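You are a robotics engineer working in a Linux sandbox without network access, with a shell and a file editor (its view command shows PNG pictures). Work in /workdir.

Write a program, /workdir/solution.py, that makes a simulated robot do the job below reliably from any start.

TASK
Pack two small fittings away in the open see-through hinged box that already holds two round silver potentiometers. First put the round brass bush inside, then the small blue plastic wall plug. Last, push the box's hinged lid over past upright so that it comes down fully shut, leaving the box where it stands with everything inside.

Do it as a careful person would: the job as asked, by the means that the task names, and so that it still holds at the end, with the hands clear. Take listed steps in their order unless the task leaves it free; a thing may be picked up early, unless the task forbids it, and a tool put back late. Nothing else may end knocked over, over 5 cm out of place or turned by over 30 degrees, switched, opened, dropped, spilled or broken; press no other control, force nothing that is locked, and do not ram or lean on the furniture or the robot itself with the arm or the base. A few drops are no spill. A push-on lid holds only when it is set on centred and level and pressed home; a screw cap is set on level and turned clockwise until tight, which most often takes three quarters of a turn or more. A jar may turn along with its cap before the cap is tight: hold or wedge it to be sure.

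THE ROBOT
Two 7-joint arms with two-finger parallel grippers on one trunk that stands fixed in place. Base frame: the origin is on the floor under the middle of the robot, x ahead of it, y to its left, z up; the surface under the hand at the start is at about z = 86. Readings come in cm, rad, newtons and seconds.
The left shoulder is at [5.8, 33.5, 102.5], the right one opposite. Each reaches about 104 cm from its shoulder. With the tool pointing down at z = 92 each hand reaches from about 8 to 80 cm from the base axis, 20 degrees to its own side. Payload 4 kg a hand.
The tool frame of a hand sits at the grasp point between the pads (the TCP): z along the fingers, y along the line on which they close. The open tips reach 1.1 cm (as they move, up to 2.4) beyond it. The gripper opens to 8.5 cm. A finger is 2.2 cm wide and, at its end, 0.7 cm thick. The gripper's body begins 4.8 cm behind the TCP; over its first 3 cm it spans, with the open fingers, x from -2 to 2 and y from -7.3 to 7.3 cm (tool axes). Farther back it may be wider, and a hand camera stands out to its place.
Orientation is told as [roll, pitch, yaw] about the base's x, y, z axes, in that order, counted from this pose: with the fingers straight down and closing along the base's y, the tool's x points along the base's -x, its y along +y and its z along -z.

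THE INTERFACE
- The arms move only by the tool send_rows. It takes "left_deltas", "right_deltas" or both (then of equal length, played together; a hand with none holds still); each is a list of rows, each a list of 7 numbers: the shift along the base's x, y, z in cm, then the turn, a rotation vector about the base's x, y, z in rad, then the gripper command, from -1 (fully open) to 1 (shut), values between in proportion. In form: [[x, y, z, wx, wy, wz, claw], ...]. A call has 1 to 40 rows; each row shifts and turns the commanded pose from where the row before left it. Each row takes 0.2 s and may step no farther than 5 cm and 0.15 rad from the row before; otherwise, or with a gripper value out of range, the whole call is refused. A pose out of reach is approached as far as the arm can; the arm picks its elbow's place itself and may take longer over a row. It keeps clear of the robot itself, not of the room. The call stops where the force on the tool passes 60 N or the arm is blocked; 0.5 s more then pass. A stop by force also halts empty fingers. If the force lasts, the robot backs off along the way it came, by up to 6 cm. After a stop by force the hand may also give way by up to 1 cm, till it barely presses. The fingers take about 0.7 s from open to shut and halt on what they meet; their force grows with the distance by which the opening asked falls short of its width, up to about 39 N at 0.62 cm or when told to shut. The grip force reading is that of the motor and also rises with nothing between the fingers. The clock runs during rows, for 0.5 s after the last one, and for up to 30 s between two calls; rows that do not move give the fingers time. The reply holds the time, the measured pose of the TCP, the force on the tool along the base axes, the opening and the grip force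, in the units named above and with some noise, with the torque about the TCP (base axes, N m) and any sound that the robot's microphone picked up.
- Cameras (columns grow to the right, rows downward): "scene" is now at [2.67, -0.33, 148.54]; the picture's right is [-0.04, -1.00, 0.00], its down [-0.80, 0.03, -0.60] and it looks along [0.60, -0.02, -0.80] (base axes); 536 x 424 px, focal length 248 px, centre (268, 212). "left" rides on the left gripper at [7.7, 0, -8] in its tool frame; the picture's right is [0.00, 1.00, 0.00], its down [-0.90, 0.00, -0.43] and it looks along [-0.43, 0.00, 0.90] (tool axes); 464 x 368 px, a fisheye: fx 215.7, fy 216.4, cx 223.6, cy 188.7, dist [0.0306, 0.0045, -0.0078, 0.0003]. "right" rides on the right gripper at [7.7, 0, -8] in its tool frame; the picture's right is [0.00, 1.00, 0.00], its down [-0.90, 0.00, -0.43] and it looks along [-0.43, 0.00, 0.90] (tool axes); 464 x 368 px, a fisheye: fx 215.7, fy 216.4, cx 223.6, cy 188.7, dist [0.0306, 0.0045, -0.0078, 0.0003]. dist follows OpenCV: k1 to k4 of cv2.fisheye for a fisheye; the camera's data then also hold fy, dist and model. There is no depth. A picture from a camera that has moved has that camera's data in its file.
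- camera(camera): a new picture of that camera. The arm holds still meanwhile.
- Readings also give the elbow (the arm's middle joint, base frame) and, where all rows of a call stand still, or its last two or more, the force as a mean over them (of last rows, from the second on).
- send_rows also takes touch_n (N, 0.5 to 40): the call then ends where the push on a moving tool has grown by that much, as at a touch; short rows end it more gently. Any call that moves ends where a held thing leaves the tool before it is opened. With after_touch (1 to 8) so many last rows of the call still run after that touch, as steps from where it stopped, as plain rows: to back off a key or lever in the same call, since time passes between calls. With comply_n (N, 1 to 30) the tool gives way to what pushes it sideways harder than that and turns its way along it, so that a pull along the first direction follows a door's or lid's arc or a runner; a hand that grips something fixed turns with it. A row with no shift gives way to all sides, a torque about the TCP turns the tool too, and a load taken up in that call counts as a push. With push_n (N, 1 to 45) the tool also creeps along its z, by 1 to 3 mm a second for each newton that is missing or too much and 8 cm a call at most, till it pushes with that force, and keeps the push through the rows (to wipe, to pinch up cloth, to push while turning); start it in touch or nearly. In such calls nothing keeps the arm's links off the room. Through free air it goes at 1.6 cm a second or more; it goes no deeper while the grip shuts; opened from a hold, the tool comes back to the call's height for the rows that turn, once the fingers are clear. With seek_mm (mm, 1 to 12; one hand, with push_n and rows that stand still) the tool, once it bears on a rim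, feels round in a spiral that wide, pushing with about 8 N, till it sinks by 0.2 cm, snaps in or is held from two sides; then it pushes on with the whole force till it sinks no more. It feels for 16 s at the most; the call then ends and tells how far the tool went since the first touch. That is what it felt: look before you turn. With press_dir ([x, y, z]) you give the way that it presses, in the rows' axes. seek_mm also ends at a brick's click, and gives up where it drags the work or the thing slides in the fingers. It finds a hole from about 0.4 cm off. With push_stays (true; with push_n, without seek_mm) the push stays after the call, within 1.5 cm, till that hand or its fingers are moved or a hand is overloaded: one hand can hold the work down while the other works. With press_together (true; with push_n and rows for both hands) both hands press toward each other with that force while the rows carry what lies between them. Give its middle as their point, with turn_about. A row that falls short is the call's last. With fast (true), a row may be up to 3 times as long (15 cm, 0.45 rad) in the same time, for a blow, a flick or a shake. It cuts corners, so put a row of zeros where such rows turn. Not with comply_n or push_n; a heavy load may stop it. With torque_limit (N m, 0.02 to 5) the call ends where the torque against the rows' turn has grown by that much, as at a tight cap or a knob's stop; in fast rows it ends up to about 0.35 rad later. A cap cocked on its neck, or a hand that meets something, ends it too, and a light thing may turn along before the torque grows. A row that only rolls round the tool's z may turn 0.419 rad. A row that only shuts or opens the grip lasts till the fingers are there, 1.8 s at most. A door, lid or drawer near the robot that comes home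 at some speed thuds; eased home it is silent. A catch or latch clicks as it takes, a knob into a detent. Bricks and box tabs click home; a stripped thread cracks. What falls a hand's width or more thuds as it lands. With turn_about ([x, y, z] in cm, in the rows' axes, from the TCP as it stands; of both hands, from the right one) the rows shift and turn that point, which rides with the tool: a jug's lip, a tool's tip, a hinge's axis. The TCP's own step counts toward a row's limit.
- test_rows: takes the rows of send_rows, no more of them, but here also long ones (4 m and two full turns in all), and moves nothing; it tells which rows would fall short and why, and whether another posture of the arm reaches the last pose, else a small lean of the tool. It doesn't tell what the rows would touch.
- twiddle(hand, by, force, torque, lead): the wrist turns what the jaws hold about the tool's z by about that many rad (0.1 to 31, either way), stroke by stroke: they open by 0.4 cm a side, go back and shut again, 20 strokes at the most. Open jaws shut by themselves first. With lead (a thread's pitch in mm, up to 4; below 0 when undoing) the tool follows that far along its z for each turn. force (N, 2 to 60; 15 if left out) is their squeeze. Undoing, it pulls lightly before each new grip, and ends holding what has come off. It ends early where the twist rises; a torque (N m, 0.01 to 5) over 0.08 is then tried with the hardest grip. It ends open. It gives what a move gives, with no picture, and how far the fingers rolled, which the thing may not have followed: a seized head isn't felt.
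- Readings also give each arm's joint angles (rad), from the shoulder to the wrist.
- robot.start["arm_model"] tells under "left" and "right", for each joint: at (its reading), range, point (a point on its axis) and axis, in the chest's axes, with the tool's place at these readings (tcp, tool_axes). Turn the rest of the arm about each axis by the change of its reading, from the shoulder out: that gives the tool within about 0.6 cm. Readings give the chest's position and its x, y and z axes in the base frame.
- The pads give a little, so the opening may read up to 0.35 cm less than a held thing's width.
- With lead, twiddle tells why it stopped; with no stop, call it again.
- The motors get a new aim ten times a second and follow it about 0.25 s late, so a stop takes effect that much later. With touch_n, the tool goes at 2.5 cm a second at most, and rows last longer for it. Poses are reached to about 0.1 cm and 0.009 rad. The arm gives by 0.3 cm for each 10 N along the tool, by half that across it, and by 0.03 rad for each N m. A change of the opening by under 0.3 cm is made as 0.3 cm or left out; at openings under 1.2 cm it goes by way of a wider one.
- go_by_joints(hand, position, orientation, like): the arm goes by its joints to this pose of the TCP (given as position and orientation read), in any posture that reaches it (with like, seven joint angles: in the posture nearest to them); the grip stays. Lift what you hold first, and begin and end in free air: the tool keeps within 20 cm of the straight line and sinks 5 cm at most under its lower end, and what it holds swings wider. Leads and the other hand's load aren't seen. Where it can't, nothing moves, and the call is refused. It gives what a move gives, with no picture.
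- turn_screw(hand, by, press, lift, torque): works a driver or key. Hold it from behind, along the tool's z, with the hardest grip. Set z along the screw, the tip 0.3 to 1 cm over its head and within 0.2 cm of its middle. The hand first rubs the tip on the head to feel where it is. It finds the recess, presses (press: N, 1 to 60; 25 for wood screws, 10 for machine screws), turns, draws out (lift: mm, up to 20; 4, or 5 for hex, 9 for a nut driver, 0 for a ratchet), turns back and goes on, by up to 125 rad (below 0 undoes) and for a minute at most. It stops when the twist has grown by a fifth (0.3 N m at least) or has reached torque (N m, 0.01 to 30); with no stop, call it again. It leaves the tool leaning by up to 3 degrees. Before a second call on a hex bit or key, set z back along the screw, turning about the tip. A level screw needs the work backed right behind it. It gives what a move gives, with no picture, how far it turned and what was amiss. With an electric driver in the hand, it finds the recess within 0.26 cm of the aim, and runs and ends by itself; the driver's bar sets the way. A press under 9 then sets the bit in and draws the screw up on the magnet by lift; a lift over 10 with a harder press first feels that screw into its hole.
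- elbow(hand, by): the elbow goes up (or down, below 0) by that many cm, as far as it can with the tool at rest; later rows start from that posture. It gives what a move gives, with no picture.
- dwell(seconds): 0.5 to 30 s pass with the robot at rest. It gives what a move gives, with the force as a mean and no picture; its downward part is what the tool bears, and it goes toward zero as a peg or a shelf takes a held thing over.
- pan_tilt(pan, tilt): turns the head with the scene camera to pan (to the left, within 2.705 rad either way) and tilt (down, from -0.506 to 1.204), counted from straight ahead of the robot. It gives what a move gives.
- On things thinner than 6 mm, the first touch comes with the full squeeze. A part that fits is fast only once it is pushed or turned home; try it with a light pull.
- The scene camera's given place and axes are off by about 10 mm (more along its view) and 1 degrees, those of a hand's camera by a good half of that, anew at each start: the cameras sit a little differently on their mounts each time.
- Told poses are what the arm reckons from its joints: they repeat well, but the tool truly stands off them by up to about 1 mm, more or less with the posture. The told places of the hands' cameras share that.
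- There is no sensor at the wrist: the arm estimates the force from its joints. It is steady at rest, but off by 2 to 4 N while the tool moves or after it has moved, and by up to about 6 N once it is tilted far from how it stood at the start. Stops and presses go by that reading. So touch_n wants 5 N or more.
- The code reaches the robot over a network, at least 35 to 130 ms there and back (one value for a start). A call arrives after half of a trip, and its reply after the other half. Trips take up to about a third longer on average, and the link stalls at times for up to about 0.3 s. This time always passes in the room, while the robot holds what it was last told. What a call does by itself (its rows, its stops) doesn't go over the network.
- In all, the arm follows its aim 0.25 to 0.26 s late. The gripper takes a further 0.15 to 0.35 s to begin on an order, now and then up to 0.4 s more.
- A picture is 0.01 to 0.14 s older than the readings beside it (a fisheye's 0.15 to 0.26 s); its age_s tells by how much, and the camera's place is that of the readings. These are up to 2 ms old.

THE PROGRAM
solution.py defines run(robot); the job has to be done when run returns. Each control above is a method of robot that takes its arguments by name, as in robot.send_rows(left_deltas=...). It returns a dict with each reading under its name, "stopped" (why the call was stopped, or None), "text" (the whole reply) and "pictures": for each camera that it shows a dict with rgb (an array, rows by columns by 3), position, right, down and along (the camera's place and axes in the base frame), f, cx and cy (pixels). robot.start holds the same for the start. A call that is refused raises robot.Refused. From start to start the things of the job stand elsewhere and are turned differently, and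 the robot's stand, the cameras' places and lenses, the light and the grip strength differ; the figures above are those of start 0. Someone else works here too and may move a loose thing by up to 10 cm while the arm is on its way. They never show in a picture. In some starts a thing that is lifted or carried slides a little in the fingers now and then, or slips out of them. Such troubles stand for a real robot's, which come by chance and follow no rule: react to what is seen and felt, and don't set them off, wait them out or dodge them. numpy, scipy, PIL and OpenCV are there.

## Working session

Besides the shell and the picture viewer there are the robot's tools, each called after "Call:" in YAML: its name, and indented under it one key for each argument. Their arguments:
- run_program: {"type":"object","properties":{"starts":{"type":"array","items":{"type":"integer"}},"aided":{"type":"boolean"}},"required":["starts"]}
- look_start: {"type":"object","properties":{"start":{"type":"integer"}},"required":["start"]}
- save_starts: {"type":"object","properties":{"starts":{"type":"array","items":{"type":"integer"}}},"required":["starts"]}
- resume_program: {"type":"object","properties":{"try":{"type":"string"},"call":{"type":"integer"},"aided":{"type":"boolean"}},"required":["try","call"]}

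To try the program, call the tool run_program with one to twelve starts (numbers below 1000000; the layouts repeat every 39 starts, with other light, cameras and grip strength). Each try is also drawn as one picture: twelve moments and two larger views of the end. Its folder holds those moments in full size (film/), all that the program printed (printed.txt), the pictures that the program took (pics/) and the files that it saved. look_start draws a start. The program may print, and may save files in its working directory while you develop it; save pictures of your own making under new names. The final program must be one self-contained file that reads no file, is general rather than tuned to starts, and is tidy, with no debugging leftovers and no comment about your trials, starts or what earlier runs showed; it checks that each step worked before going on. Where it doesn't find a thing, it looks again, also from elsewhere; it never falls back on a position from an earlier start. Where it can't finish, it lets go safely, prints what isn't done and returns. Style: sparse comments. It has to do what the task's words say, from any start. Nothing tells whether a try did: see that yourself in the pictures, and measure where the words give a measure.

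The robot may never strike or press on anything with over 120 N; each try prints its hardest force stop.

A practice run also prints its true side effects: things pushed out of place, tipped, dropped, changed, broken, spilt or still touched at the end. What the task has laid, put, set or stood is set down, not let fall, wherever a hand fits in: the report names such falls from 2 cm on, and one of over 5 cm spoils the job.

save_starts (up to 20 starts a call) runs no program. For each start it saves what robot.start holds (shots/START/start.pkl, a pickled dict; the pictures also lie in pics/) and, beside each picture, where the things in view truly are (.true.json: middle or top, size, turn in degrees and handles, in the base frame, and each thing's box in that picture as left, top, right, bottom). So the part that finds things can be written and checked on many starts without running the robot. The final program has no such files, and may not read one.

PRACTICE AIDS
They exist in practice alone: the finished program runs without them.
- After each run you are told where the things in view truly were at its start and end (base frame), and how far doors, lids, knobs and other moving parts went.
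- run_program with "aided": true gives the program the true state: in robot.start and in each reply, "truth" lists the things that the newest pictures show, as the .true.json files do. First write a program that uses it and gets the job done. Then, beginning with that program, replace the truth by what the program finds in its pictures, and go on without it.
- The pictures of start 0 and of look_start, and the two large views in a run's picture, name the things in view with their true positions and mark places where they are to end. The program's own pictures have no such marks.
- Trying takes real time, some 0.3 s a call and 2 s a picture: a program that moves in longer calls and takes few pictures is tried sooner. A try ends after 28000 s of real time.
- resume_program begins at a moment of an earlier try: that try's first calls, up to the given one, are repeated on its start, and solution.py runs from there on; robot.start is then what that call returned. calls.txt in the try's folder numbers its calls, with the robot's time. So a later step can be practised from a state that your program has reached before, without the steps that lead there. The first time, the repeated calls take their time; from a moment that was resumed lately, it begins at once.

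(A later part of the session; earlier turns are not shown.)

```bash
        if 4 < flat_gap(plan.points[a], plan.points[b]) < 8.5 and shown[middle] > 0.75:
            apart = min(knob[a], knob[b]) - max(knob[middle], 0)
            score = min(apart / 0.16, 1) * min((lug[a] + lug[b]) / 0.35, 1) * np.exp(-8 * clutter[middle])
            found.append((score, plan.points[middle] - 1.4 * UP))
    return found


def rim_contrast(view, centre, yaw, reach, step):
    """For boxes standing round centre: how clearly the darker band of each wall ends at its rim."""
    grid = lattice(centre + RIM * UP, reach + 6, step, yaw)
    grey = cv2.GaussianBlur(view.sample(view.grey, grid), (0, 0), 0.6)
    seen = view.shows(grid)
    gap, n, walls = max(1, round(0.1 / step)), round(reach / step), []
    inner = (slice(len(grid) // 2 - n, len(grid) // 2 + n + 1),) * 2
    for axis in (0, 1):
        more, less = np.roll(grey, -gap, axis), np.roll(grey, gap, axis)
        rise = np.tanh((more - less) / (0.1 * (more + less) + 1e-3))
        rise *= np.roll(seen, gap, axis) & np.roll(seen, -gap, axis)
        length = 2 * round((BOX_HALF[1 - axis] - 0.5) / step) + 1
        line = cv2.blur(rise, (1, length) if axis else (length, 1))
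        camera = (view.origin - grid[inner]) @ heading(yaw + axis * np.pi / 2)
        for side in (-1, 1):
            outer_edge = np.roll(line, -side * round(BOX_HALF[axis] / step), axis)[inner]
            inner_edge = np.roll(line, -side * round((BOX_HALF[axis] - WALL) / step), axis)[inner]
            walls.append(side * np.where(side * camera < BOX_HALF[axis], outer_edge, -inner_edge))
    return np.array(walls), grid[inner] - RIM * UP


def fit_box(view, near, reach, swing):
    """The box whose rim fits best within reach and swing of near, and its walls' contrasts, weakest first."""
    foot, yaw = near.foot, near.yaw
    for step, turn in ((0.15, 0.05), (0.05, 0.0125)):
        fits = []
        for angle in yaw + turn * np.arange(-round(swing / turn), round(swing / turn) + 1):
            walls, places = rim_contrast(view, foot, angle, reach, step)
            total = np.tanh(1.5 * walls).sum(0)
            i, j = np.unravel_index(total.argmax(), total.shape)
            fits.append((total[i, j], places[i, j], angle, walls[:, i, j]))
        _, foot, yaw, walls = max(fits, key=lambda fit: fit[0])
        reach, swing = 0.3, 0.05
    return Box(foot, yaw), np.sort(walls)


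def lid_tint(view, box):
    """How much greener the table looks through the place of this box's open lid than beside it."""
    spine = np.array([box.on_lid(r, LID_OPEN) for r in np.linspace(1.5, 6, 30)])
    inset = np.tile(np.r_[np.linspace(0.3, 2, 12), -np.linspace(0.3, 2, 12)], 2)
    points = spine[:, None] + (np.repeat([-1, 1], 24) * (BOX_HALF[1] - inset))[:, None] * box.axes[1]
    unclipped = view.sample(view.pic['rgb'], points).max(2) < 248
    good = view.shows(points) & unclipped & (view.sample(view.grey, points) > 0.6)
    through = np.broadcast_to(inset > 0, good.shape)[good]
    if min(through.sum(), (~through).sum()) < 200:
        return 0.0
    red, green, blue = np.log(view.sample(view.tone, points)[good]).T
    return np.linalg.lstsq(np.c_[through, green - blue, np.ones(len(red))], green - red, rcond=None)[0][0]


def bush_sightings(view, table):
    """(score, foot) of each round brass thing, taken to stand on the table."""
    plan = Plan(view, table + 0.9)
    brass = np.clip((0.82 - plan.blue / plan.green) / 0.15, 0, 1)
    brass *= plan.seen & (plan.blue < 0.6) & (plan.red < 1.6 * plan.green)
    blob = plan.ring(brass, 0, 1.6) - 2 * plan.ring(brass, 2.5, 3.3)
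    blob *= np.minimum(plan.ring(plan.bare, 2.5, 5) / 0.5, 1)
    found = []
    for at in plan.peaks(blob, 0.25, 3)[:4]:
        edges, foot = fit_bush(view, plan.points[at] - 0.9 * UP)
        found.append((edges * min(blob[at] / 0.6, 1), foot))
    return found


def fit_bush(view, foot):
    """Slides the bush's outline onto the picture's edges."""
    circle = np.array([heading(a) for a in np.linspace(0, 2 * np.pi, 48, endpoint=False)])
    shape = np.concatenate([r * circle + h * UP for r, h in BUSH_RINGS])
    for reach, step, width in ((0.8, 0.1, 1.5), (0.1, 0.02, 1.1)):
        hull = cv2.convexHull(view.pixels(foot + shape).astype(np.float32), returnPoints=False)[:, 0]
        edge = foot + shape[hull]
        out = view.pixels(edge) - view.pixels(edge).mean(0)
        out *= width / np.linalg.norm(out, axis=1, keepdims=True)
        shifts = lattice(np.zeros(3), reach, step).reshape(-1, 1, 3)
        at = view.pixels(edge + shifts)
        outside, inside = lookup(view.blue, at + out), lookup(view.blue, at - out)
        score = (np.tanh(2.5 * (outside - inside) / (np.median(outside) + 0.3)) * lookup(view.clear, at)).mean(1)
        foot = foot + shifts[score.argmax(), 0]
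    return score.max(), foot


def plug_sightings(view, table):
    """(score, place under its middle, heading) of each short blue rod, taken to lie on the table."""
    plan = Plan(view, table + PLUG_THICK / 2)
    blueness = np.clip((plan.blue - plan.red) / (plan.blue + plan.red) / 0.25, 0, 1) * plan.seen
    x, y = plan.STEP * np.mgrid[-30:31, -30:31]
    angles, ridges = np.arange(0, np.pi, np.pi / 18), []
    for a in angles:
        along, across = np.abs(x * np.cos(a) + y * np.sin(a)), np.abs(y * np.cos(a) - x * np.sin(a))
        rod = (along < 2.1) & (across < 0.23)
        flanks = (along < 2.1) & (np.abs(across - 0.9) < 0.3)
        ends = (np.abs(along - 3.7) < 0.6) & (across < 0.3)
        ridges.append(cv2.filter2D(blueness, -1, rod / rod.sum() - 1.5 * flanks / flanks.sum() - ends / ends.sum()))
    score = np.max(ridges, 0) * np.minimum(plan.ring(plan.bare, 1.5, 5) / 0.5, 1)
    found = []
    for at in plan.peaks(score, 0.2, 3)[:4]:
        middle, yaw = fit_plug(view, plan.points[at], angles[np.argmax([ridge[at] for ridge in ridges])])
        found.append((score[at], middle - PLUG_THICK / 2 * UP, yaw))
    return found


def fit_plug(view, middle, yaw):
    """Middle and heading of the blue streak round a guess."""
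    for _ in range(2):
        grid = lattice(middle, 3.0, 0.04, yaw)[:, 55:-55]
        tone = view.sample(view.tone, grid)
        blueness = (tone[..., 2] - tone[..., 0]) * view.shows(grid)
        blueness -= np.median(blueness)
        weight = np.maximum(blueness - 0.4 * np.percentile(blueness.max(1), 70), 0)
        rows = np.flatnonzero(weight.sum(1) > 0.15 * np.percentile(weight.sum(1), 70))
        if len(rows) < 10:
            break
        spine = (weight[rows, :, None] * grid[rows]).sum(1) / weight[rows].sum(1)[:, None]
        middle = spine.mean(0)
        way = np.linalg.svd(spine - middle, full_matrices=False)[2][0]
        yaw = np.arctan2(way[1], way[0])
    return middle, yaw


def best(sightings, least, near=None, within=np.inf):
    good = [s for s in sightings if s[0] >= least and (near is None or flat_gap(s[1], near) < within)]
    return max(good, key=lambda s: s[0], default=None)


def bush_in_space(views, table):
    """(score, foot) wherever the lines of sight to a bush from two views meet."""
    lines = [[(score, view.origin, foot + 0.9 * UP - view.origin) for score, foot in bush_sightings(view, table)]
             for view in views]
    found = []
    for first, second in itertools.combinations(lines, 2):
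        for (s, a, da), (t, b, db) in itertools.product(first, second):
            i, j = np.linalg.lstsq(np.c_[da, -db], b - a, rcond=None)[0]
            p, q = a + i * da, b + j * db
            if np.linalg.norm(p - q) < 0.6 and 0 < p[2] - table < 6:
                found.append(((s + t) / 2, (p + q) / 2 - 0.9 * UP))
    return found


# ---------------------------------------------------------------- moving

class Arm:
    def __init__(self, robot, name):
        self.robot, self.name = robot, name
        self.side = 1 if name == 'left' else -1
        self.shoulder = np.array([5.8, 33.5 * self.side, 102.5])
        self.width, self.mount, self.resting = WIDE, None, False
        self.read(robot.start)
        self.aim, self.aim_turn = self.tcp, self.turn

    def read(self, reply):
        self.tcp = np.array(reply[self.name + '_position'])
        self.turn = Rot.from_euler('xyz', reply[self.name + '_orientation'])
        self.opening = float(np.clip(reply[self.name + '_opening'], 0, WIDE))
        self.joints = np.array(reply[self.name + '_joint angles'])
        self.stopped = bool(reply['stopped'])

    @property
    def tip(self):
        return self.tcp - tip_len(self.opening) * self.turn.apply(UP)

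    @property
    def holding(self):
        return self.width == 0 and self.opening > 0.2

    def tcp_for(self, tip, turn):
        return tip + tip_len(self.width or self.opening) * turn.apply(UP)

    def span(self, tip, turn):
        return np.linalg.norm(tip + TIP_TO_WRIST * turn.apply(UP) - self.shoulder)

    def lean_for(self, tip, toward, least=0.0):
        """The least lean that brings this place into reach."""
        for lean in np.arange(least, 0.8, 0.02):
            if self.span(tip, posture(0, lean, toward)) < WRIST_REACH:
                break
        return lean

    def wrist_yaw(self, yaw):
        """This yaw or its opposite, whichever the wrist can turn to."""
        return self.side * ((self.side * yaw + 0.35) % np.pi - 0.35)

    def send(self, poses, **options):
        """Runs through poses of the TCP and tells whether the last one was reached."""
        rows, grip = [], float(np.clip(1 - 2 * self.width / WIDE, -1, 1))
        for tcp, turn in poses:
            rows.append([*(tcp - self.aim).tolist(), *(turn * self.aim_turn.inv()).as_rotvec().tolist(), grip])
            self.aim, self.aim_turn = tcp, turn
        self.resting = False
        self.read(self.robot.send_rows(**{self.name + '_deltas': rows}, **options))
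        twist = (self.turn * self.aim_turn.inv()).magnitude()
        reached = not self.stopped and np.linalg.norm(self.tcp - self.aim) < 0.3 and twist < 0.05
        if not reached:
            self.aim, self.aim_turn = self.tcp, self.turn
        return reached

    def move(self, tip, turn=None, step=3.0):
        turn = self.aim_turn if turn is None else turn
        shift, swing = self.tcp_for(tip, turn) - self.aim, (turn * self.aim_turn.inv()).as_rotvec()
        n = int(np.clip(np.ceil(np.pi / 2 * max(np.linalg.norm(shift) / step, np.linalg.norm(swing) / 0.145)), 1, 39))
        eased = (1 - np.cos(np.pi * np.arange(1, n + 1) / n)) / 2
        return self.send([(self.aim + k * shift, Rot.from_rotvec(k * swing) * self.aim_turn) for k in [*eased, 1]])

    def feel(self, tips, step):
        """Goes slowly through these places of the tips and tells whether something was touched on the way."""
        path = [self.aim]
        for tip in tips:
            goal = self.tcp_for(tip, self.aim_turn)
            path += list(np.linspace(path[-1], goal, int(np.linalg.norm(goal - path[-1]) / step) + 2)[1:])
        for k in range(1, len(path), 39):
            poses = [(tcp, self.aim_turn) for tcp in path[k:k + 39]]
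            if not self.send(poses + poses[-1:], touch_n=5):
                break
        return self.stopped

    def grip(self, width):
        self.width = width
        self.send([(self.aim, self.aim_turn)])

    def rise(self, z):
        if self.tip[2] < z - 0.5:
            self.move(np.array([*self.tip[:2], z]), step=2)

    def camera_pose(self, place, yaw, least_lean):
        for lean in np.arange(least_lean, 0.8, 0.02):
            turn = posture(yaw, lean)
            tip = place + (turn * FINGERS_DOWN).apply(tip_len(WIDE) * UP - CAMERA)
            if self.span(tip, turn) < WRIST_REACH:
                break
        return tip, turn

    def lookout(self, spot):
        return self.camera_pose(np.array(spot) * [1, self.side, 1], 0.1 * self.side, 0.3)

    def rest(self):
        if not self.resting:
            self.width = WIDE
            self.resting = self.move(*self.lookout(LOOKOUTS[0]))

    def twisted(self):
        return np.abs(self.joints - EASY_JOINTS).max() > 1.3

    def untwist(self):
        """Leaves a posture in which the joints would soon meet their limits."""
        for x, y, z in ((46, 22, 112), (42, 30, 116), (48, 14, 118)):
            if self.twisted():
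                try:
                    self.read(self.robot.go_by_joints(hand=self.name, position=[x, y * self.side, z],
                                                      orientation=[0, 0, 0], like=EASY_JOINTS))
                except self.robot.Refused:
                    continue
                self.aim, self.aim_turn = self.tcp, self.turn

    def look(self):
        pic = self.robot.camera(camera=self.name)['pictures'][self.name]
        return View(pic, self.tcp, self.turn, self.opening, np.zeros(6) if self.mount is None else self.mount)


# ---------------------------------------------------------------- the job

class Job:
    def __init__(self, robot):
        self.robot = robot
        self.arms = [Arm(robot, 'left'), Arm(robot, 'right')]
        self.arm = self.arms[0]
        self.table = TABLE_ABOUT
        self.box = self.bush = self.plug = None
        self.to_do = ['put the bush in the box', 'put the wall plug in the box', 'shut the lid']

    def work(self):
        for arm in sorted(self.arms, key=Arm.twisted):
            arm.untwist()
            arm.rest()
        self.find_box()
        self.pack(self.bush_inside, self.stow_bush)
        self.to_do.pop(0)
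        self.pack(self.plug_inside, self.stow_plug)
        self.to_do.pop(0)
        self.shut_lid()
        self.to_do.pop(0)

    def on_table(self, point):
        return np.array([*point[:2], self.table])

    def use(self, arm):
        if arm is not self.arm:
            self.arm.rise(self.table + SAFE_HEIGHT)
            self.arm.rest()
            self.arm = arm

    def hand_for(self, sighting):
        """The hand that has the least far to reach, both to the box and to this thing if there is one."""
        places = [self.box.foot] + ([sighting[1]] if sighting else [])
        return min(self.arms, key=lambda arm: max(arm.span(p, posture(0)) for p in places) - 1.5 * (arm is self.arm))

    def travel(self, tip, turn, width):
        """Goes to a pose, over the top of the open lid unless it is close by."""
        arm, safe = self.arm, self.table + SAFE_HEIGHT
        if flat_gap(arm.tip, tip) > 1.5 or (turn * arm.turn.inv()).magnitude() > 0.2:
            arm.rise(safe)
            arm.width = width
            if tip[2] < safe and not arm.move(np.array([*tip[:2], safe]), turn):
                return False
        arm.width = width
        return arm.move(tip, turn)

    def lookouts(self):
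        """Views of the bench from one place after another."""
        for spot, arm in itertools.product(LOOKOUTS, self.arms):
            self.use(arm)
            if not (arm.resting and spot == LOOKOUTS[0]):
                self.travel(*arm.lookout(spot), WIDE)
            yield arm.look()

    def find_box(self):
        views, sightings = [], []
        for view in self.lookouts():
            views.append(view)
            sightings.append(box_sightings(view, self.table))
            votes = [(sum((best(others, 0, place, 4) or [0])[0] for others in sightings), place)
                     for score, place in itertools.chain(*sightings) if score > 0.65]
            if len(views) >= 2 and best(votes, 0.85):
                break
        else:
            raise Trouble('the box was not found')
        self.box = Box(best(votes, 0)[1], 0.0)
        self.bush = best([s for view in views for s in bush_sightings(view, self.table)], 0.6)
        self.use(self.hand_for(self.bush))
        self.feel_table(min(views, key=lambda view: flat_gap(view.origin, self.box.foot)))
        top = self.inspect()
        turned = Box(self.box.foot, self.box.yaw + np.pi)
        if lid_tint(top, turned) > 0.015 + max(lid_tint(top, self.box), 0):
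            self.box = turned

    def feel_table(self, view):
        """Touches a bare spot in front of the box to learn the table's height."""
        plan, arm = Plan(view, self.table), self.arm
        spots = plan.points[plan.ring(plan.bare & (plan.blue > 0.6), 0, 5) > 0.97]
        spots = spots[np.linalg.norm(spots - self.box.foot, axis=1) > 12]
        if not len(spots):
            raise Trouble('no bare spot on the table')
        spot = spots[np.linalg.norm(spots - self.box.foot + 12 * heading(0), axis=1).argmin()]
        self.travel(spot + 2 * UP, posture(0), 0)
        heights = []
        for _ in range(4):
            if arm.feel([spot - 3 * UP], 0.2):
                heights.append(arm.tip[2])
            arm.move(arm.tip + 0.6 * UP)
            if len(heights) > 1 and abs(heights[-1] - heights[-2]) < 0.15:
                self.table = np.mean(heights[-2:])
                self.box = Box(self.on_table(self.box.foot), self.box.yaw)
                return
        raise Trouble('the table could not be felt')

    def inspect(self):
        """Looks at the box from both sides and from above, and notes where it and the fittings are."""
        arm, centre = self.arm, self.box.foot
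        for attempt in range(4):
            views = []
            for x, y, z, yaw, lean in ((-13, -8, 21, 0, 0.3), (-14, 8, 25, 0.15, 0.12), (0, 0, 21.5, np.pi / 2, 0)):
                place = centre + [x, y * arm.side, z + attempt]
                self.travel(*arm.camera_pose(place, yaw * arm.side, lean), WIDE)
                views.append(arm.look())
            if arm.mount is None:
                arm.mount = fit_mount(views, centre - 6 * heading(0))
            box, walls = fit_box(views[2], Box(centre, self.box.yaw), 11, np.pi / 2)
            if arm.mount is not None and walls[0] > 0.4 and flat_gap(box.foot, centre) < 2.6:
                break
            seen = best([s for view in views[:2] for s in box_sightings(view, self.table)], 0.65)
            centre = box.foot if walls[1] > 0.4 else seen[1] if seen else centre
        else:
            raise Trouble('the box could not be made out')
        self.box = box
        self.bush = best([s for s in bush_in_space(views, self.table) if s[0] > 0.55 or box.surrounds(s[1])], 0.25)
        sightings = [plug_sightings(view, self.table) for view in views]
        self.plug = best(itertools.chain(*sightings), 0.3, box.foot, 40)
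        if self.plug:
            self.plug = best(sightings[2], 0.25, self.plug[1], 3) or self.plug
        return views[2]

    def search(self, finder):
        for view in self.lookouts():
            seen = best(finder(view, self.table), 0.5, self.box.foot, 45)
            if seen:
                return seen
        return None

    def bush_inside(self):
        return bool(self.bush) and self.box.surrounds(self.bush[1])

    def plug_inside(self):
        return bool(self.plug) and self.box.surrounds(self.plug[1])

    def pack(self, inside, stow):
        for _ in range(ATTEMPTS):
            if inside():
                return
            self.use(self.hand_for(stow()))
            self.inspect()
        if not inside():
            raise Trouble('it would not go into the box')

    def home_in(self, sighting, finder, grasp, height, width):
        """Hovers ever closer over a fitting until it is seen to stay put; gives its place and the hand's turn."""
        for level in (SAFE_HEIGHT, height, height, height, height):
            place = self.on_table(sighting[1])
            turn = grasp(place, *sighting[2:])
            if turn is None or not self.travel(place + level * UP, turn, WIDE if level > height else width):
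                return None
            sighting = best(finder(self.arm.look(), self.table), 0.45, place, 14)
            if sighting is None or self.box.surrounds(sighting[1]):
                return None
            if level == height and flat_gap(sighting[1], place) < 0.3:
                turn = grasp(*sighting[1:])
                return None if turn is None else (sighting[1], turn)
        return None

    def carry(self, place, height, turn, end):
        """Takes the held fitting round to the box's front and over the rim to end. Tells whether it got there
        and the box is seen under it; if only the box is amiss, the fitting is put back."""
        arm, box = self.arm, self.box
        low = arm.tip[2] - self.table + 2.2
        way = [(self.on_table(arm.tip) + low * UP, arm.aim_turn),
               (box.point(-6.5, np.clip(box.local(place)[1], -9, 9), low), arm.aim_turn),
               (box.point(-6.5, 0, height), turn), (box.point(end, 0, height), turn)]
        for k, pose in enumerate(way):
            if not arm.move(*pose, step=2) or not arm.holding:
                break
        else:
            seen, walls = fit_box(arm.look(), box, 1.5, 0.2)
            if walls[1:].sum() > 1.1:
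                if flat_gap(seen.foot, box.foot) > 0.35:
                    self.box = seen
                return True
        for pose in way[k::-1]:
            if arm.holding:
                arm.move(*pose, step=2)
        self.let_go()
        return False

    def let_go(self):
        """Sets down whatever the hand still holds, or gives a fallen thing time to settle."""
        arm = self.arm
        if arm.holding:
            arm.feel([self.on_table(arm.tip)], 0.3)
        if arm.holding:
            arm.grip(arm.opening + 0.6)
        else:
            self.robot.dwell(seconds=1.5)
        arm.rise(self.table + SAFE_HEIGHT)

    def bush_grasp(self, foot):
        """A turn of the hand that reaches the bush and the box and keeps the fingers clear of the box."""
        arm, options = self.arm, []
        least = arm.lean_for(self.box.point(-0.6, 0, 6.2), arm.wrist_yaw(self.box.yaw))
        for yaw in arm.side * np.arange(-0.3, 2.0, 0.15):
            lean = arm.lean_for(foot + 4 * UP, yaw, least)
            turn = posture(yaw, lean, yaw)
            room = self.box.clearance(foot + 1.25 * UP, turn, 5)
            if room > 0.2 and lean < 0.35:
                options.append((min(room, 1.5) - 3 * lean - 0.3 * abs(yaw - 0.15 * arm.side), turn))
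        return (best(options, -np.inf) or [0, None])[1]

    def stow_bush(self):
        """One go at putting the bush in the box; gives the thing to be dealt with next."""
        if self.bush is None:
            self.bush = self.search(bush_sightings)
            self.use(self.hand_for(self.bush))
        arm = self.arm
        grasp = self.bush and arm.mount is not None and self.home_in(self.bush, bush_sightings, self.bush_grasp, 4, 5)
        if not grasp:
            return self.bush
        foot, turn = grasp
        lean = np.arccos(min(turn.apply(UP)[2], 1))
        # The barrel is gripped just above the flange; the tips sink a little as they close.
        above = 1.25 + FINGER_HALF * np.sin(lean) + tip_len(2.4) - tip_len(5)
        arm.move(foot + 3 * UP, turn)
        if arm.feel([foot + above * UP], 0.3) or not best(bush_sightings(arm.look(), self.table), 0.3, foot, 0.6):
            return self.bush
        arm.grip(0)
        if not 1.5 < arm.opening < 3.8:
            arm.grip(5)
            return self.bush
        held = arm.tip[2] - self.table
        yaw = arm.wrist_yaw(self.box.yaw)
        if not self.carry(foot, held + RIM + 0.7, posture(yaw, lean, yaw), -0.6):
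            return self.bush
        # It goes to the front wall between the potentiometers, which leaves room behind it for the plug.
        for u in (-0.6, -0.2, -0.9):
            arm.move(self.box.point(u, 0, held + RIM + 0.7))
            way = [(u, RIM - 0.7), (u - 0.4, 1.8), (u - 0.4, -0.2)]
            arm.feel([self.box.point(u, 0, held + h) for u, h in way], 0.3)
            if not arm.holding or arm.tip[2] - self.table - held < FLOOR + 0.6:
                break
            arm.rise(self.table + held + RIM + 0.7)
        self.release(arm.opening + 0.5)
        return self.plug

    def release(self, width):
        """Opens a little and draws the fingers out of the box along their length."""
        arm = self.arm
        if arm.holding:
            arm.grip(width)
        arm.move(arm.tip + 6 * arm.turn.apply(UP), step=1.5)

    def plug_grasp(self, place, yaw):
        arm = self.arm
        turn = posture(arm.wrist_yaw(yaw), arm.lean_for(place + 3 * UP, 0))
        return turn if self.box.clearance(place, turn, 2) > 0.1 else None

    def stow_plug(self):
        """One go at putting the plug in the box; gives the thing to be dealt with next."""
        if self.plug is None:
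            self.plug = self.search(plug_sightings)
            self.use(self.hand_for(self.plug))
        arm = self.arm
        grasp = self.plug and arm.mount is not None and self.home_in(self.plug, plug_sightings, self.plug_grasp, 3, 2)
        if not grasp:
            return self.plug
        place, turn = grasp
        slope = np.linalg.norm(turn.apply(UP)[:2])
        arm.width = 1.5
        arm.move(place + (1 + slope) * UP, turn)
        if not arm.feel([place - 0.6 * UP], 0.15) or arm.tip[2] > self.table + 0.28 + 1.45 * slope:
            return self.plug
        if slope < 0.05:
            arm.move(arm.tip + 0.1 * UP)
        arm.grip(0)
        if not 0.25 < arm.opening < 0.8:
            arm.grip(2)
            return self.plug
        # The hand leans away from the open lid and reaches in behind the bush.
        lean = arm.lean_for(self.box.point(1.55, 0, 5), self.box.yaw, 0.26)
        turn = posture(arm.wrist_yaw(self.box.yaw + np.pi / 2), lean, self.box.yaw)
        start = 1.55 - 2.9 * np.tan(lean)
        if not self.carry(place, 4.85, turn, start):
            return self.plug
        for back in (0, 0.4, -0.3):
            arm.move(self.box.point(start - back, 0, 4.85))
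            arm.feel([self.box.point(1.55 - back, 0, 1.95)], 0.3)
            if not arm.holding or arm.tip[2] < self.table + RIM - 0.5:
                break
            arm.rise(self.table + 4.85)
        self.release(0.8)
        return None

    def shut_lid(self):
        for _ in range(3):
            top = self.push_lid()
            self.inspect()
            if top is not None and abs(top - LID_TOP) < 0.25:
                return
        raise Trouble('the lid is not felt to lie flat on the box')

    def push_lid(self):
        """Guides the lid down with the closed fingers; gives the height at which it then bears, or None."""
        arm, box = self.arm, self.box
        lean = arm.lean_for(box.on_lid(LID_LONG, LID_OPEN) + 2.5 * (box.axes[0] + UP), box.yaw, 0.1)
        turn = posture(arm.wrist_yaw(box.yaw), lean, box.yaw)
        up = turn.apply(UP)
        back = np.cross(box.axes[1], up)

        def tip_at(angle):
            # The fingers' side bears on the lid's edge at first, their end on its top later.
            contact = box.on_lid(LID_LONG, angle) - 1.7 * up if angle > np.pi / 2 - lean else box.on_lid(4.9, angle)
            return contact + WALL / 2 * np.array([np.sin(angle), 0, np.cos(angle)]) @ box.axes + FINGER_HALF * back

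        behind = tip_at(LID_OPEN) + 1.1 * back
        ready = self.travel(box.point(0, 0, SAFE_HEIGHT + 1), turn, 0) and arm.move(behind + 4 * up)
        if not ready or arm.feel([behind], 0.4):
            return None
        if not arm.send([(arm.tcp_for(tip_at(a), turn), turn) for a in np.radians(np.arange(126, 9, -4))]):
            return None
        touched = arm.feel([tip_at(np.radians(10)) - 1.6 * UP], 0.15)
        return arm.tip[2] - FINGER_HALF * np.sin(lean) - self.table if touched else None

    def finish(self):
        if self.arm.holding:
            self.let_go()
        self.arm.rise(self.table + SAFE_HEIGHT)
        self.arm.rest()


def run(robot):
    job = Job(robot)
    try:
        job.work()
        print('Done: the bush and the wall plug are in the box and its lid is shut.')
    except (Trouble, robot.Refused) as why:
        print(f"Not done: {', '.join(job.to_do)} ({why}).")
    job.finish()
E
cat > dbg.py <<'E'


# ======== development logging (not part of the final program)
import pickle as _pk, sys as _sys, time as _time
_LOG=[]; _T=[None]
np.set_printoptions(precision=2,suppress=True,linewidth=200)
def _who():
    f=_sys._getframe(2); n=[]
    while f and len(n)<3 and f.f_code.co_name!='work':
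        if f.f_code.co_name not in('_w','_send','_look'): n.append(f.f_code.co_name)
        f=f.f_back
    return '<'.join(n)
_osend=Arm.send
def _send(self,poses,**o):
    ok=_osend(self,poses,**o)
    if not ok or self.width==0 and len(poses)==1: print('  ',_who(),self.name,'ok' if ok else 'STOP' if self.stopped else 'SHORT','goal',poses[-1][0],'tcp',self.tcp,'tip h %.2f'%(self.tip[2]-86),'open',self.opening,self._r[self.name+'_force'],(self._r['stopped'] or '')[:70],self._r['clock'],[l for l in self._r['text'].split('\n') if l.startswith('heard') or 'out of reach' in l])
    return ok
Arm.send=_send
_oread=Arm.read
def _read(self,r): self._r=r; _oread(self,r)
Arm.read=_read
def _look(self):
    r=self.robot.camera(camera=self.name); pic=r['pictures'][self.name]
    _LOG.append(dict(tag=_who(),hand=self.name,pic=pic,truth=r.get('truth'),at=self.tcp,turn=self.turn.as_rotvec(),opening=self.opening,mount=self.mount,table=_T[0].table))
    return View(pic,self.tcp,self.turn,self.opening,np.zeros(6) if self.mount is None else self.mount)
Arm.look=_look
def _fmt(x):
    if isinstance(x,Box): return f'Box{x.foot} {np.degrees(x.yaw):.1f}'
    if isinstance(x,Rot): return f'R{x.as_euler("xyz")}'
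    if isinstance(x,(tuple,list)): return '('+' '.join(map(_fmt,x))+')'
    if isinstance(x,(float,np.floating)): return f'{x:.2f}'
    return '' if isinstance(x,View) else str(x)
def _wrap(f,after=None):
    def _w(*a,**k):
        r=f(*a,**k); print(f'[{len(_LOG)}]',f.__name__,_fmt(r),after(*a) if after else ''); return r
    return _w
for _n in('fit_mount','fit_box','lid_tint','bush_in_space'): globals()[_n]=_wrap(globals()[_n])
Job.inspect=_wrap(Job.inspect,lambda j:f'{j.arm.name} {_fmt(j.box)} bush {_fmt(j.bush)} plug {_fmt(j.plug)}')
Job.feel_table=_wrap(Job.feel_table,lambda j,v:f'{j.table:.2f} {_fmt(j.box)} {_fmt(j.bush)}')
for _n in('home_in','carry','push_lid','search','stow_bush','stow_plug'): setattr(Job,_n,_wrap(getattr(Job,_n)))
_oinit=Job.__init__
def _init(self,robot): _T[0]=self; _oinit(self,robot)
Job.__init__=_init
_orun=run
def run(robot):
    try: _orun(robot)
    finally:
        _pk.dump(_LOG,open('shots.pkl','wb')); print('.'*1500)
E
cat main.py dbg.py > solution.py; python3 -c "import solution"; awk 'length>120' main.py | head; wc -l main.py
```

```text
852 main.py
```

Call:
run_program:
  starts: [2,7]
  aided: true

```text
start 2: the program ran to its end; ended at 158 s after 82 calls; force stops 0; side effects: none; picture: runs/010_start2/film.png
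truly, at the start (base frame, cm): brass guide bush middle [61.0, 23.0, 86.9], turned -90.0 degrees; clear parts box middle [62.0, 8.0, 87.8], turned -90.0 degrees; blue wall plug middle [59.0, -8.3, 86.2], turned -90.0 degrees; clear box lid middle [66.8, 8.0, 92.5], turned to 120.0 degrees (shut 0.0, open 120.0); volume potentiometer middle [62.0, 4.9, 87.3], turned -74.0 degrees; volume potentiometer middle [62.0, 11.2, 87.3], turned -90.0 degrees
truly, at the end (base frame, cm): brass guide bush middle [61.0, 7.8, 87.3], turned -99.0 degrees; clear parts box middle [62.0, 8.0, 87.8], turned -90.0 degrees; blue wall plug middle [63.6, 7.9, 86.6], turned -78.0 degrees; clear box lid middle [61.9, 8.0, 89.8], turned to -0.0 degrees (shut 0.0, open 120.0); potentiometer shaft middle [62.3, 11.2, 88.7], turned to 0.0 degrees (shut 0.0, open 300.0); volume potentiometer middle [62.0, 11.2, 87.3], turned -90.0 degrees; potentiometer shaft middle [62.3, 5.0, 88.7], turned to 0.0 degrees (shut 0.0, open 300.0); tape hook middle [54.3, 50.2, 87.2], slid to -0.0 (shut 0.0, open 4.5); volume potentiometer middle [62.0, 4.9, 87.3], turned -74.0 degrees; tester switch middle [73.9, 24.6, 88.0], turned to -12.0 degrees (shut -12.0, open 12.0); small tape measure middle [56.5, 53.4, 87.3], turned -90.0 degrees; router switch middle [78.6, 7.0, 98.9], turned to -12.0 degrees (shut -12.0, open 12.0); maple chip middle [72.5, -44.0, 86.5], turned -71.0 degrees; mahogany chip middle [75.0, 39.0, 86.5], turned -75.0 degrees; coil tester middle [79.0, 29.0, 88.1], turned -90.0 degrees; router battery middle [82.5, 7.0, 105.0], turned -90.0 degrees
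truly, parts that move: clear box lid turns from 0 (shut) to 120 (open) degrees: 120 at the start, -0 to 120 on the way, -0 at the end; tester switch turns from -12 (shut) to 12 (open) degrees: -12 at the start, -12 to -12 on the way, -12 at the end; router switch turns from -12 (shut) to 12 (open) degrees: -12 at the start, -12 to -12 on the way, -12 at the end; tape hook slides from 0 (shut) to 45 (open) mm: -0 at the start, -0 to -0 on the way, -0 at the end; router motor slides from 0 (shut) to 22 (open) mm: -0 at the start, -0 to -0 on the way, -0 at the end; router bit turns from 0 (shut) to 360 (open) degrees: -0 at the start, -0 to -0 on the way, -0 at the end; potentiometer shaft turns from 0 (shut) to 300 (open) degrees: -0 at the start, -0 to -0 on the way, 0 at the end; potentiometer shaft turns from 0 (shut) to 300 (open) degrees: -0 at the start, -0 to -0 on the way, 0 at the end
uch 99.2 []
   feel<stow_plug<pack left STOP goal [62.43  7.88 90.25] tcp [62.37  7.93 90.69] tip h 2.35 open 0.44 [-0.3, -0.2, -1.7] stopped in row 12 (left hand): the force on the tool changed by as muc 104.0 []
[15] stow_plug None 
[18] fit_box (Box[61.87  7.88 85.96] 0.0 [0.69 0.77 0.8  0.87]) 
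[18] bush_in_space ((0.51 [59.93  7.29 87.29])) 
[18] inspect  left Box[61.87  7.88 85.96] 0.0 bush (0.51 [59.93  7.29 87.29]) plug (0.76 [63.57  7.87 85.96] 1.78)
   feel<push_lid<shut_lid left STOP goal [60.92  7.88 91.6 ] tcp [60.94  7.94 92.45] tip h 4.06 open 0.0 [-2.1, -1.5, -1.6] stopped in row 9 (left hand): the force on the tool changed by as much 139.9 ['heard: thud']
[18] push_lid 3.95 
[21] fit_box (Box[61.87  7.83 85.96] 0.0 [0.52 0.76 0.82 0.85]) 
[21] bush_in_space ((0.39 [60.02  7.34 87.24])) 
[21] inspect  left Box[61.87  7.83 85.96] 0.0 bush (0.39 [60.02  7.34 87.24]) plug (0.72 [43.9  37.87 85.96] 1.72)
Done: the bush and the wall plug are in the box and its lid is shut.
............................................................................................................................................................................................................................................................................................................................................................................................................................................................................................................................................................................................................................................................................................................................................................................................................................................................................................................................................................................................................................................................................................................................................................................................................................................................................................................................................................................................................................................................................................................................................................

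start 7: the program ran to its end; ended at 179 s after 90 calls; force stops 0; side effects: none; picture: runs/010_start7/film.png
truly, at the start (base frame, cm): brass guide bush middle [51.0, 13.0, 86.9], turned -90.0 degrees; clear parts box middle [52.0, -2.0, 87.8], turned -90.0 degrees; blue wall plug middle [49.0, -18.3, 86.2], turned -90.0 degrees; clear box lid middle [56.8, -2.0, 92.5], turned to 120.0 degrees (shut 0.0, open 120.0); volume potentiometer middle [52.0, -5.1, 87.3], turned -74.0 degrees; volume potentiometer middle [52.0, 1.2, 87.3], turned -90.0 degrees; tester switch middle [63.9, 14.6, 88.0], turned to -12.0 degrees (shut -12.0, open 12.0); tape hook middle [44.3, 40.2, 87.2], slid to -0.0 (shut 0.0, open 4.5); router switch middle [68.6, -3.0, 98.9], turned to -12.0 degrees (shut -12.0, open 12.0); coil tester middle [69.0, 19.0, 88.1], turned -90.0 degrees; small tape measure middle [46.5, 43.4, 87.3], turned -90.0 degrees; mahogany chip middle [65.0, 29.0, 86.5], turned -75.0 degrees; beige wood middle [71.0, -24.2, 89.1], slid to 0.0 (shut 0.0, open 1.2); router battery middle [72.5, -3.0, 105.0], turned -90.0 degrees; beige wood middle [71.0, -25.8, 89.1], slid to 0.0 (shut 0.0, open 1.2); beige wood middle [71.0, -27.4, 89.1], slid to 0.0 (shut 0.0, open 1.2)
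truly, at the end (base frame, cm): brass guide bush middle [51.0, -2.0, 87.3], turned -117.0 degrees; clear parts box middle [52.1, -2.0, 87.8], turned -89.0 degrees; blue wall plug middle [54.2, -2.3, 86.6], turned -92.0 degrees; clear box lid middle [52.0, -2.0, 89.8], turned to -0.0 degrees (shut 0.0, open 120.0); small tape measure middle [46.5, 43.4, 87.3], turned -90.0 degrees; potentiometer shaft middle [52.4, -5.0, 88.7], turned to 0.0 degrees (shut 0.0, open 300.0); tester switch middle [63.9, 14.6, 88.0], turned to -12.0 degrees (shut -12.0, open 12.0); mahogany chip middle [65.0, 29.0, 86.5], turned -75.0 degrees; volume potentiometer middle [52.1, -5.1, 87.3], turned -74.0 degrees; potentiometer shaft middle [52.3, 1.2, 88.7], turned to 0.0 degrees (shut 0.0, open 300.0); coil tester middle [69.0, 19.0, 88.1], turned -90.0 degrees; beige wood middle [71.0, -25.8, 89.1], slid to 0.0 (shut 0.0, open 1.2); beige wood middle [71.0, -27.4, 89.1], slid to 0.0 (shut 0.0, open 1.2); beige wood middle [71.0, -24.2, 89.1], slid to 0.0 (shut 0.0, open 1.2); router switch middle [68.6, -3.0, 98.9], turned to -12.0 degrees (shut -12.0, open 12.0); ash practice blank middle [71.0, -25.0, 87.9], turned -90.0 degrees
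truly, parts that move: clear box lid turns from 0 (shut) to 120 (open) degrees: 120 at the start, -0 to 120 on the way, -0 at the end; tester switch turns from -12 (shut) to 12 (open) degrees: -12 at the start, -12 to -12 on the way, -12 at the end; tape hook slides from 0 (shut) to 45 (open) mm: -0 at the start, -0 to -0 on the way, -0 at the end; router switch turns from -12 (shut) to 12 (open) degrees: -12 at the start, -12 to -12 on the way, -12 at the end; beige wood slides from 0 (shut) to 12 (open) mm: 0 at the start, 0 to 0 on the way, 0 at the end; router motor slides from 0 (shut) to 22 (open) mm: -0 at the start, -0 to -0 on the way, -0 at the end; router bit turns from 0 (shut) to 360 (open) degrees: -0 at the start, -0 to -0 on the way, -0 at the end; potentiometer shaft turns from 0 (shut) to 300 (open) degrees: -0 at the start, -0 to -0 on the way, -0 at the end
 h 0.13 open 0.45 [1.0, -0.8, 0.0]  113.5 []
[20] fit_box (Box[51.85 -1.92 85.98] 0.0 [-0.    0.43  0.71  0.83]) 
[20] carry True 
[20] stow_plug None 
[23] fit_box (Box[52.   -1.92 85.98] 0.7 [0.73 0.77 0.83 0.87]) 
[23] bush_in_space ((0.51 [51.   -1.89 86.12]) (0.37 [50.33 -2.55 87.54])) 
[23] inspect  right Box[52.   -1.92 85.98] 0.7 bush (0.51 [51.   -1.89 86.12]) plug (0.86 [54.19 -2.01 85.98] 1.54)
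   feel<push_lid<shut_lid right STOP goal [51.15 -1.93 91.59] tcp [51.14 -1.9  92.45] tip h 4.05 open 0.0 [-0.6, -0.2, 1.2] stopped in row 8 (right hand): the force on the tool changed by as muc 161.8 ['heard: thud']
[23] push_lid 3.96 
[26] fit_box (Box[52.   -1.92 85.98] 0.7 [0.71 0.78 0.84 0.84]) 
[26] bush_in_space ((0.41 [50.99 -1.92 86.18]) (0.28 [50.39 -2.55 87.44]) (0.28 [50.38 -2.55 87.45])) 
[26] inspect  right Box[52.   -1.92 85.98] 0.7 bush (0.41 [50.99 -1.92 86.18]) plug (0.86 [54.43 -1.79 85.98] 1.54)
Done: the bush and the wall plug are in the box and its lid is shut.
............................................................................................................................................................................................................................................................................................................................................................................................................................................................................................................................................................................................................................................................................................................................................................................................................................................................................................................................................................................................................................................................................................................................................................................................................................................................................................................................................................................................................................................................................................................................................................
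```

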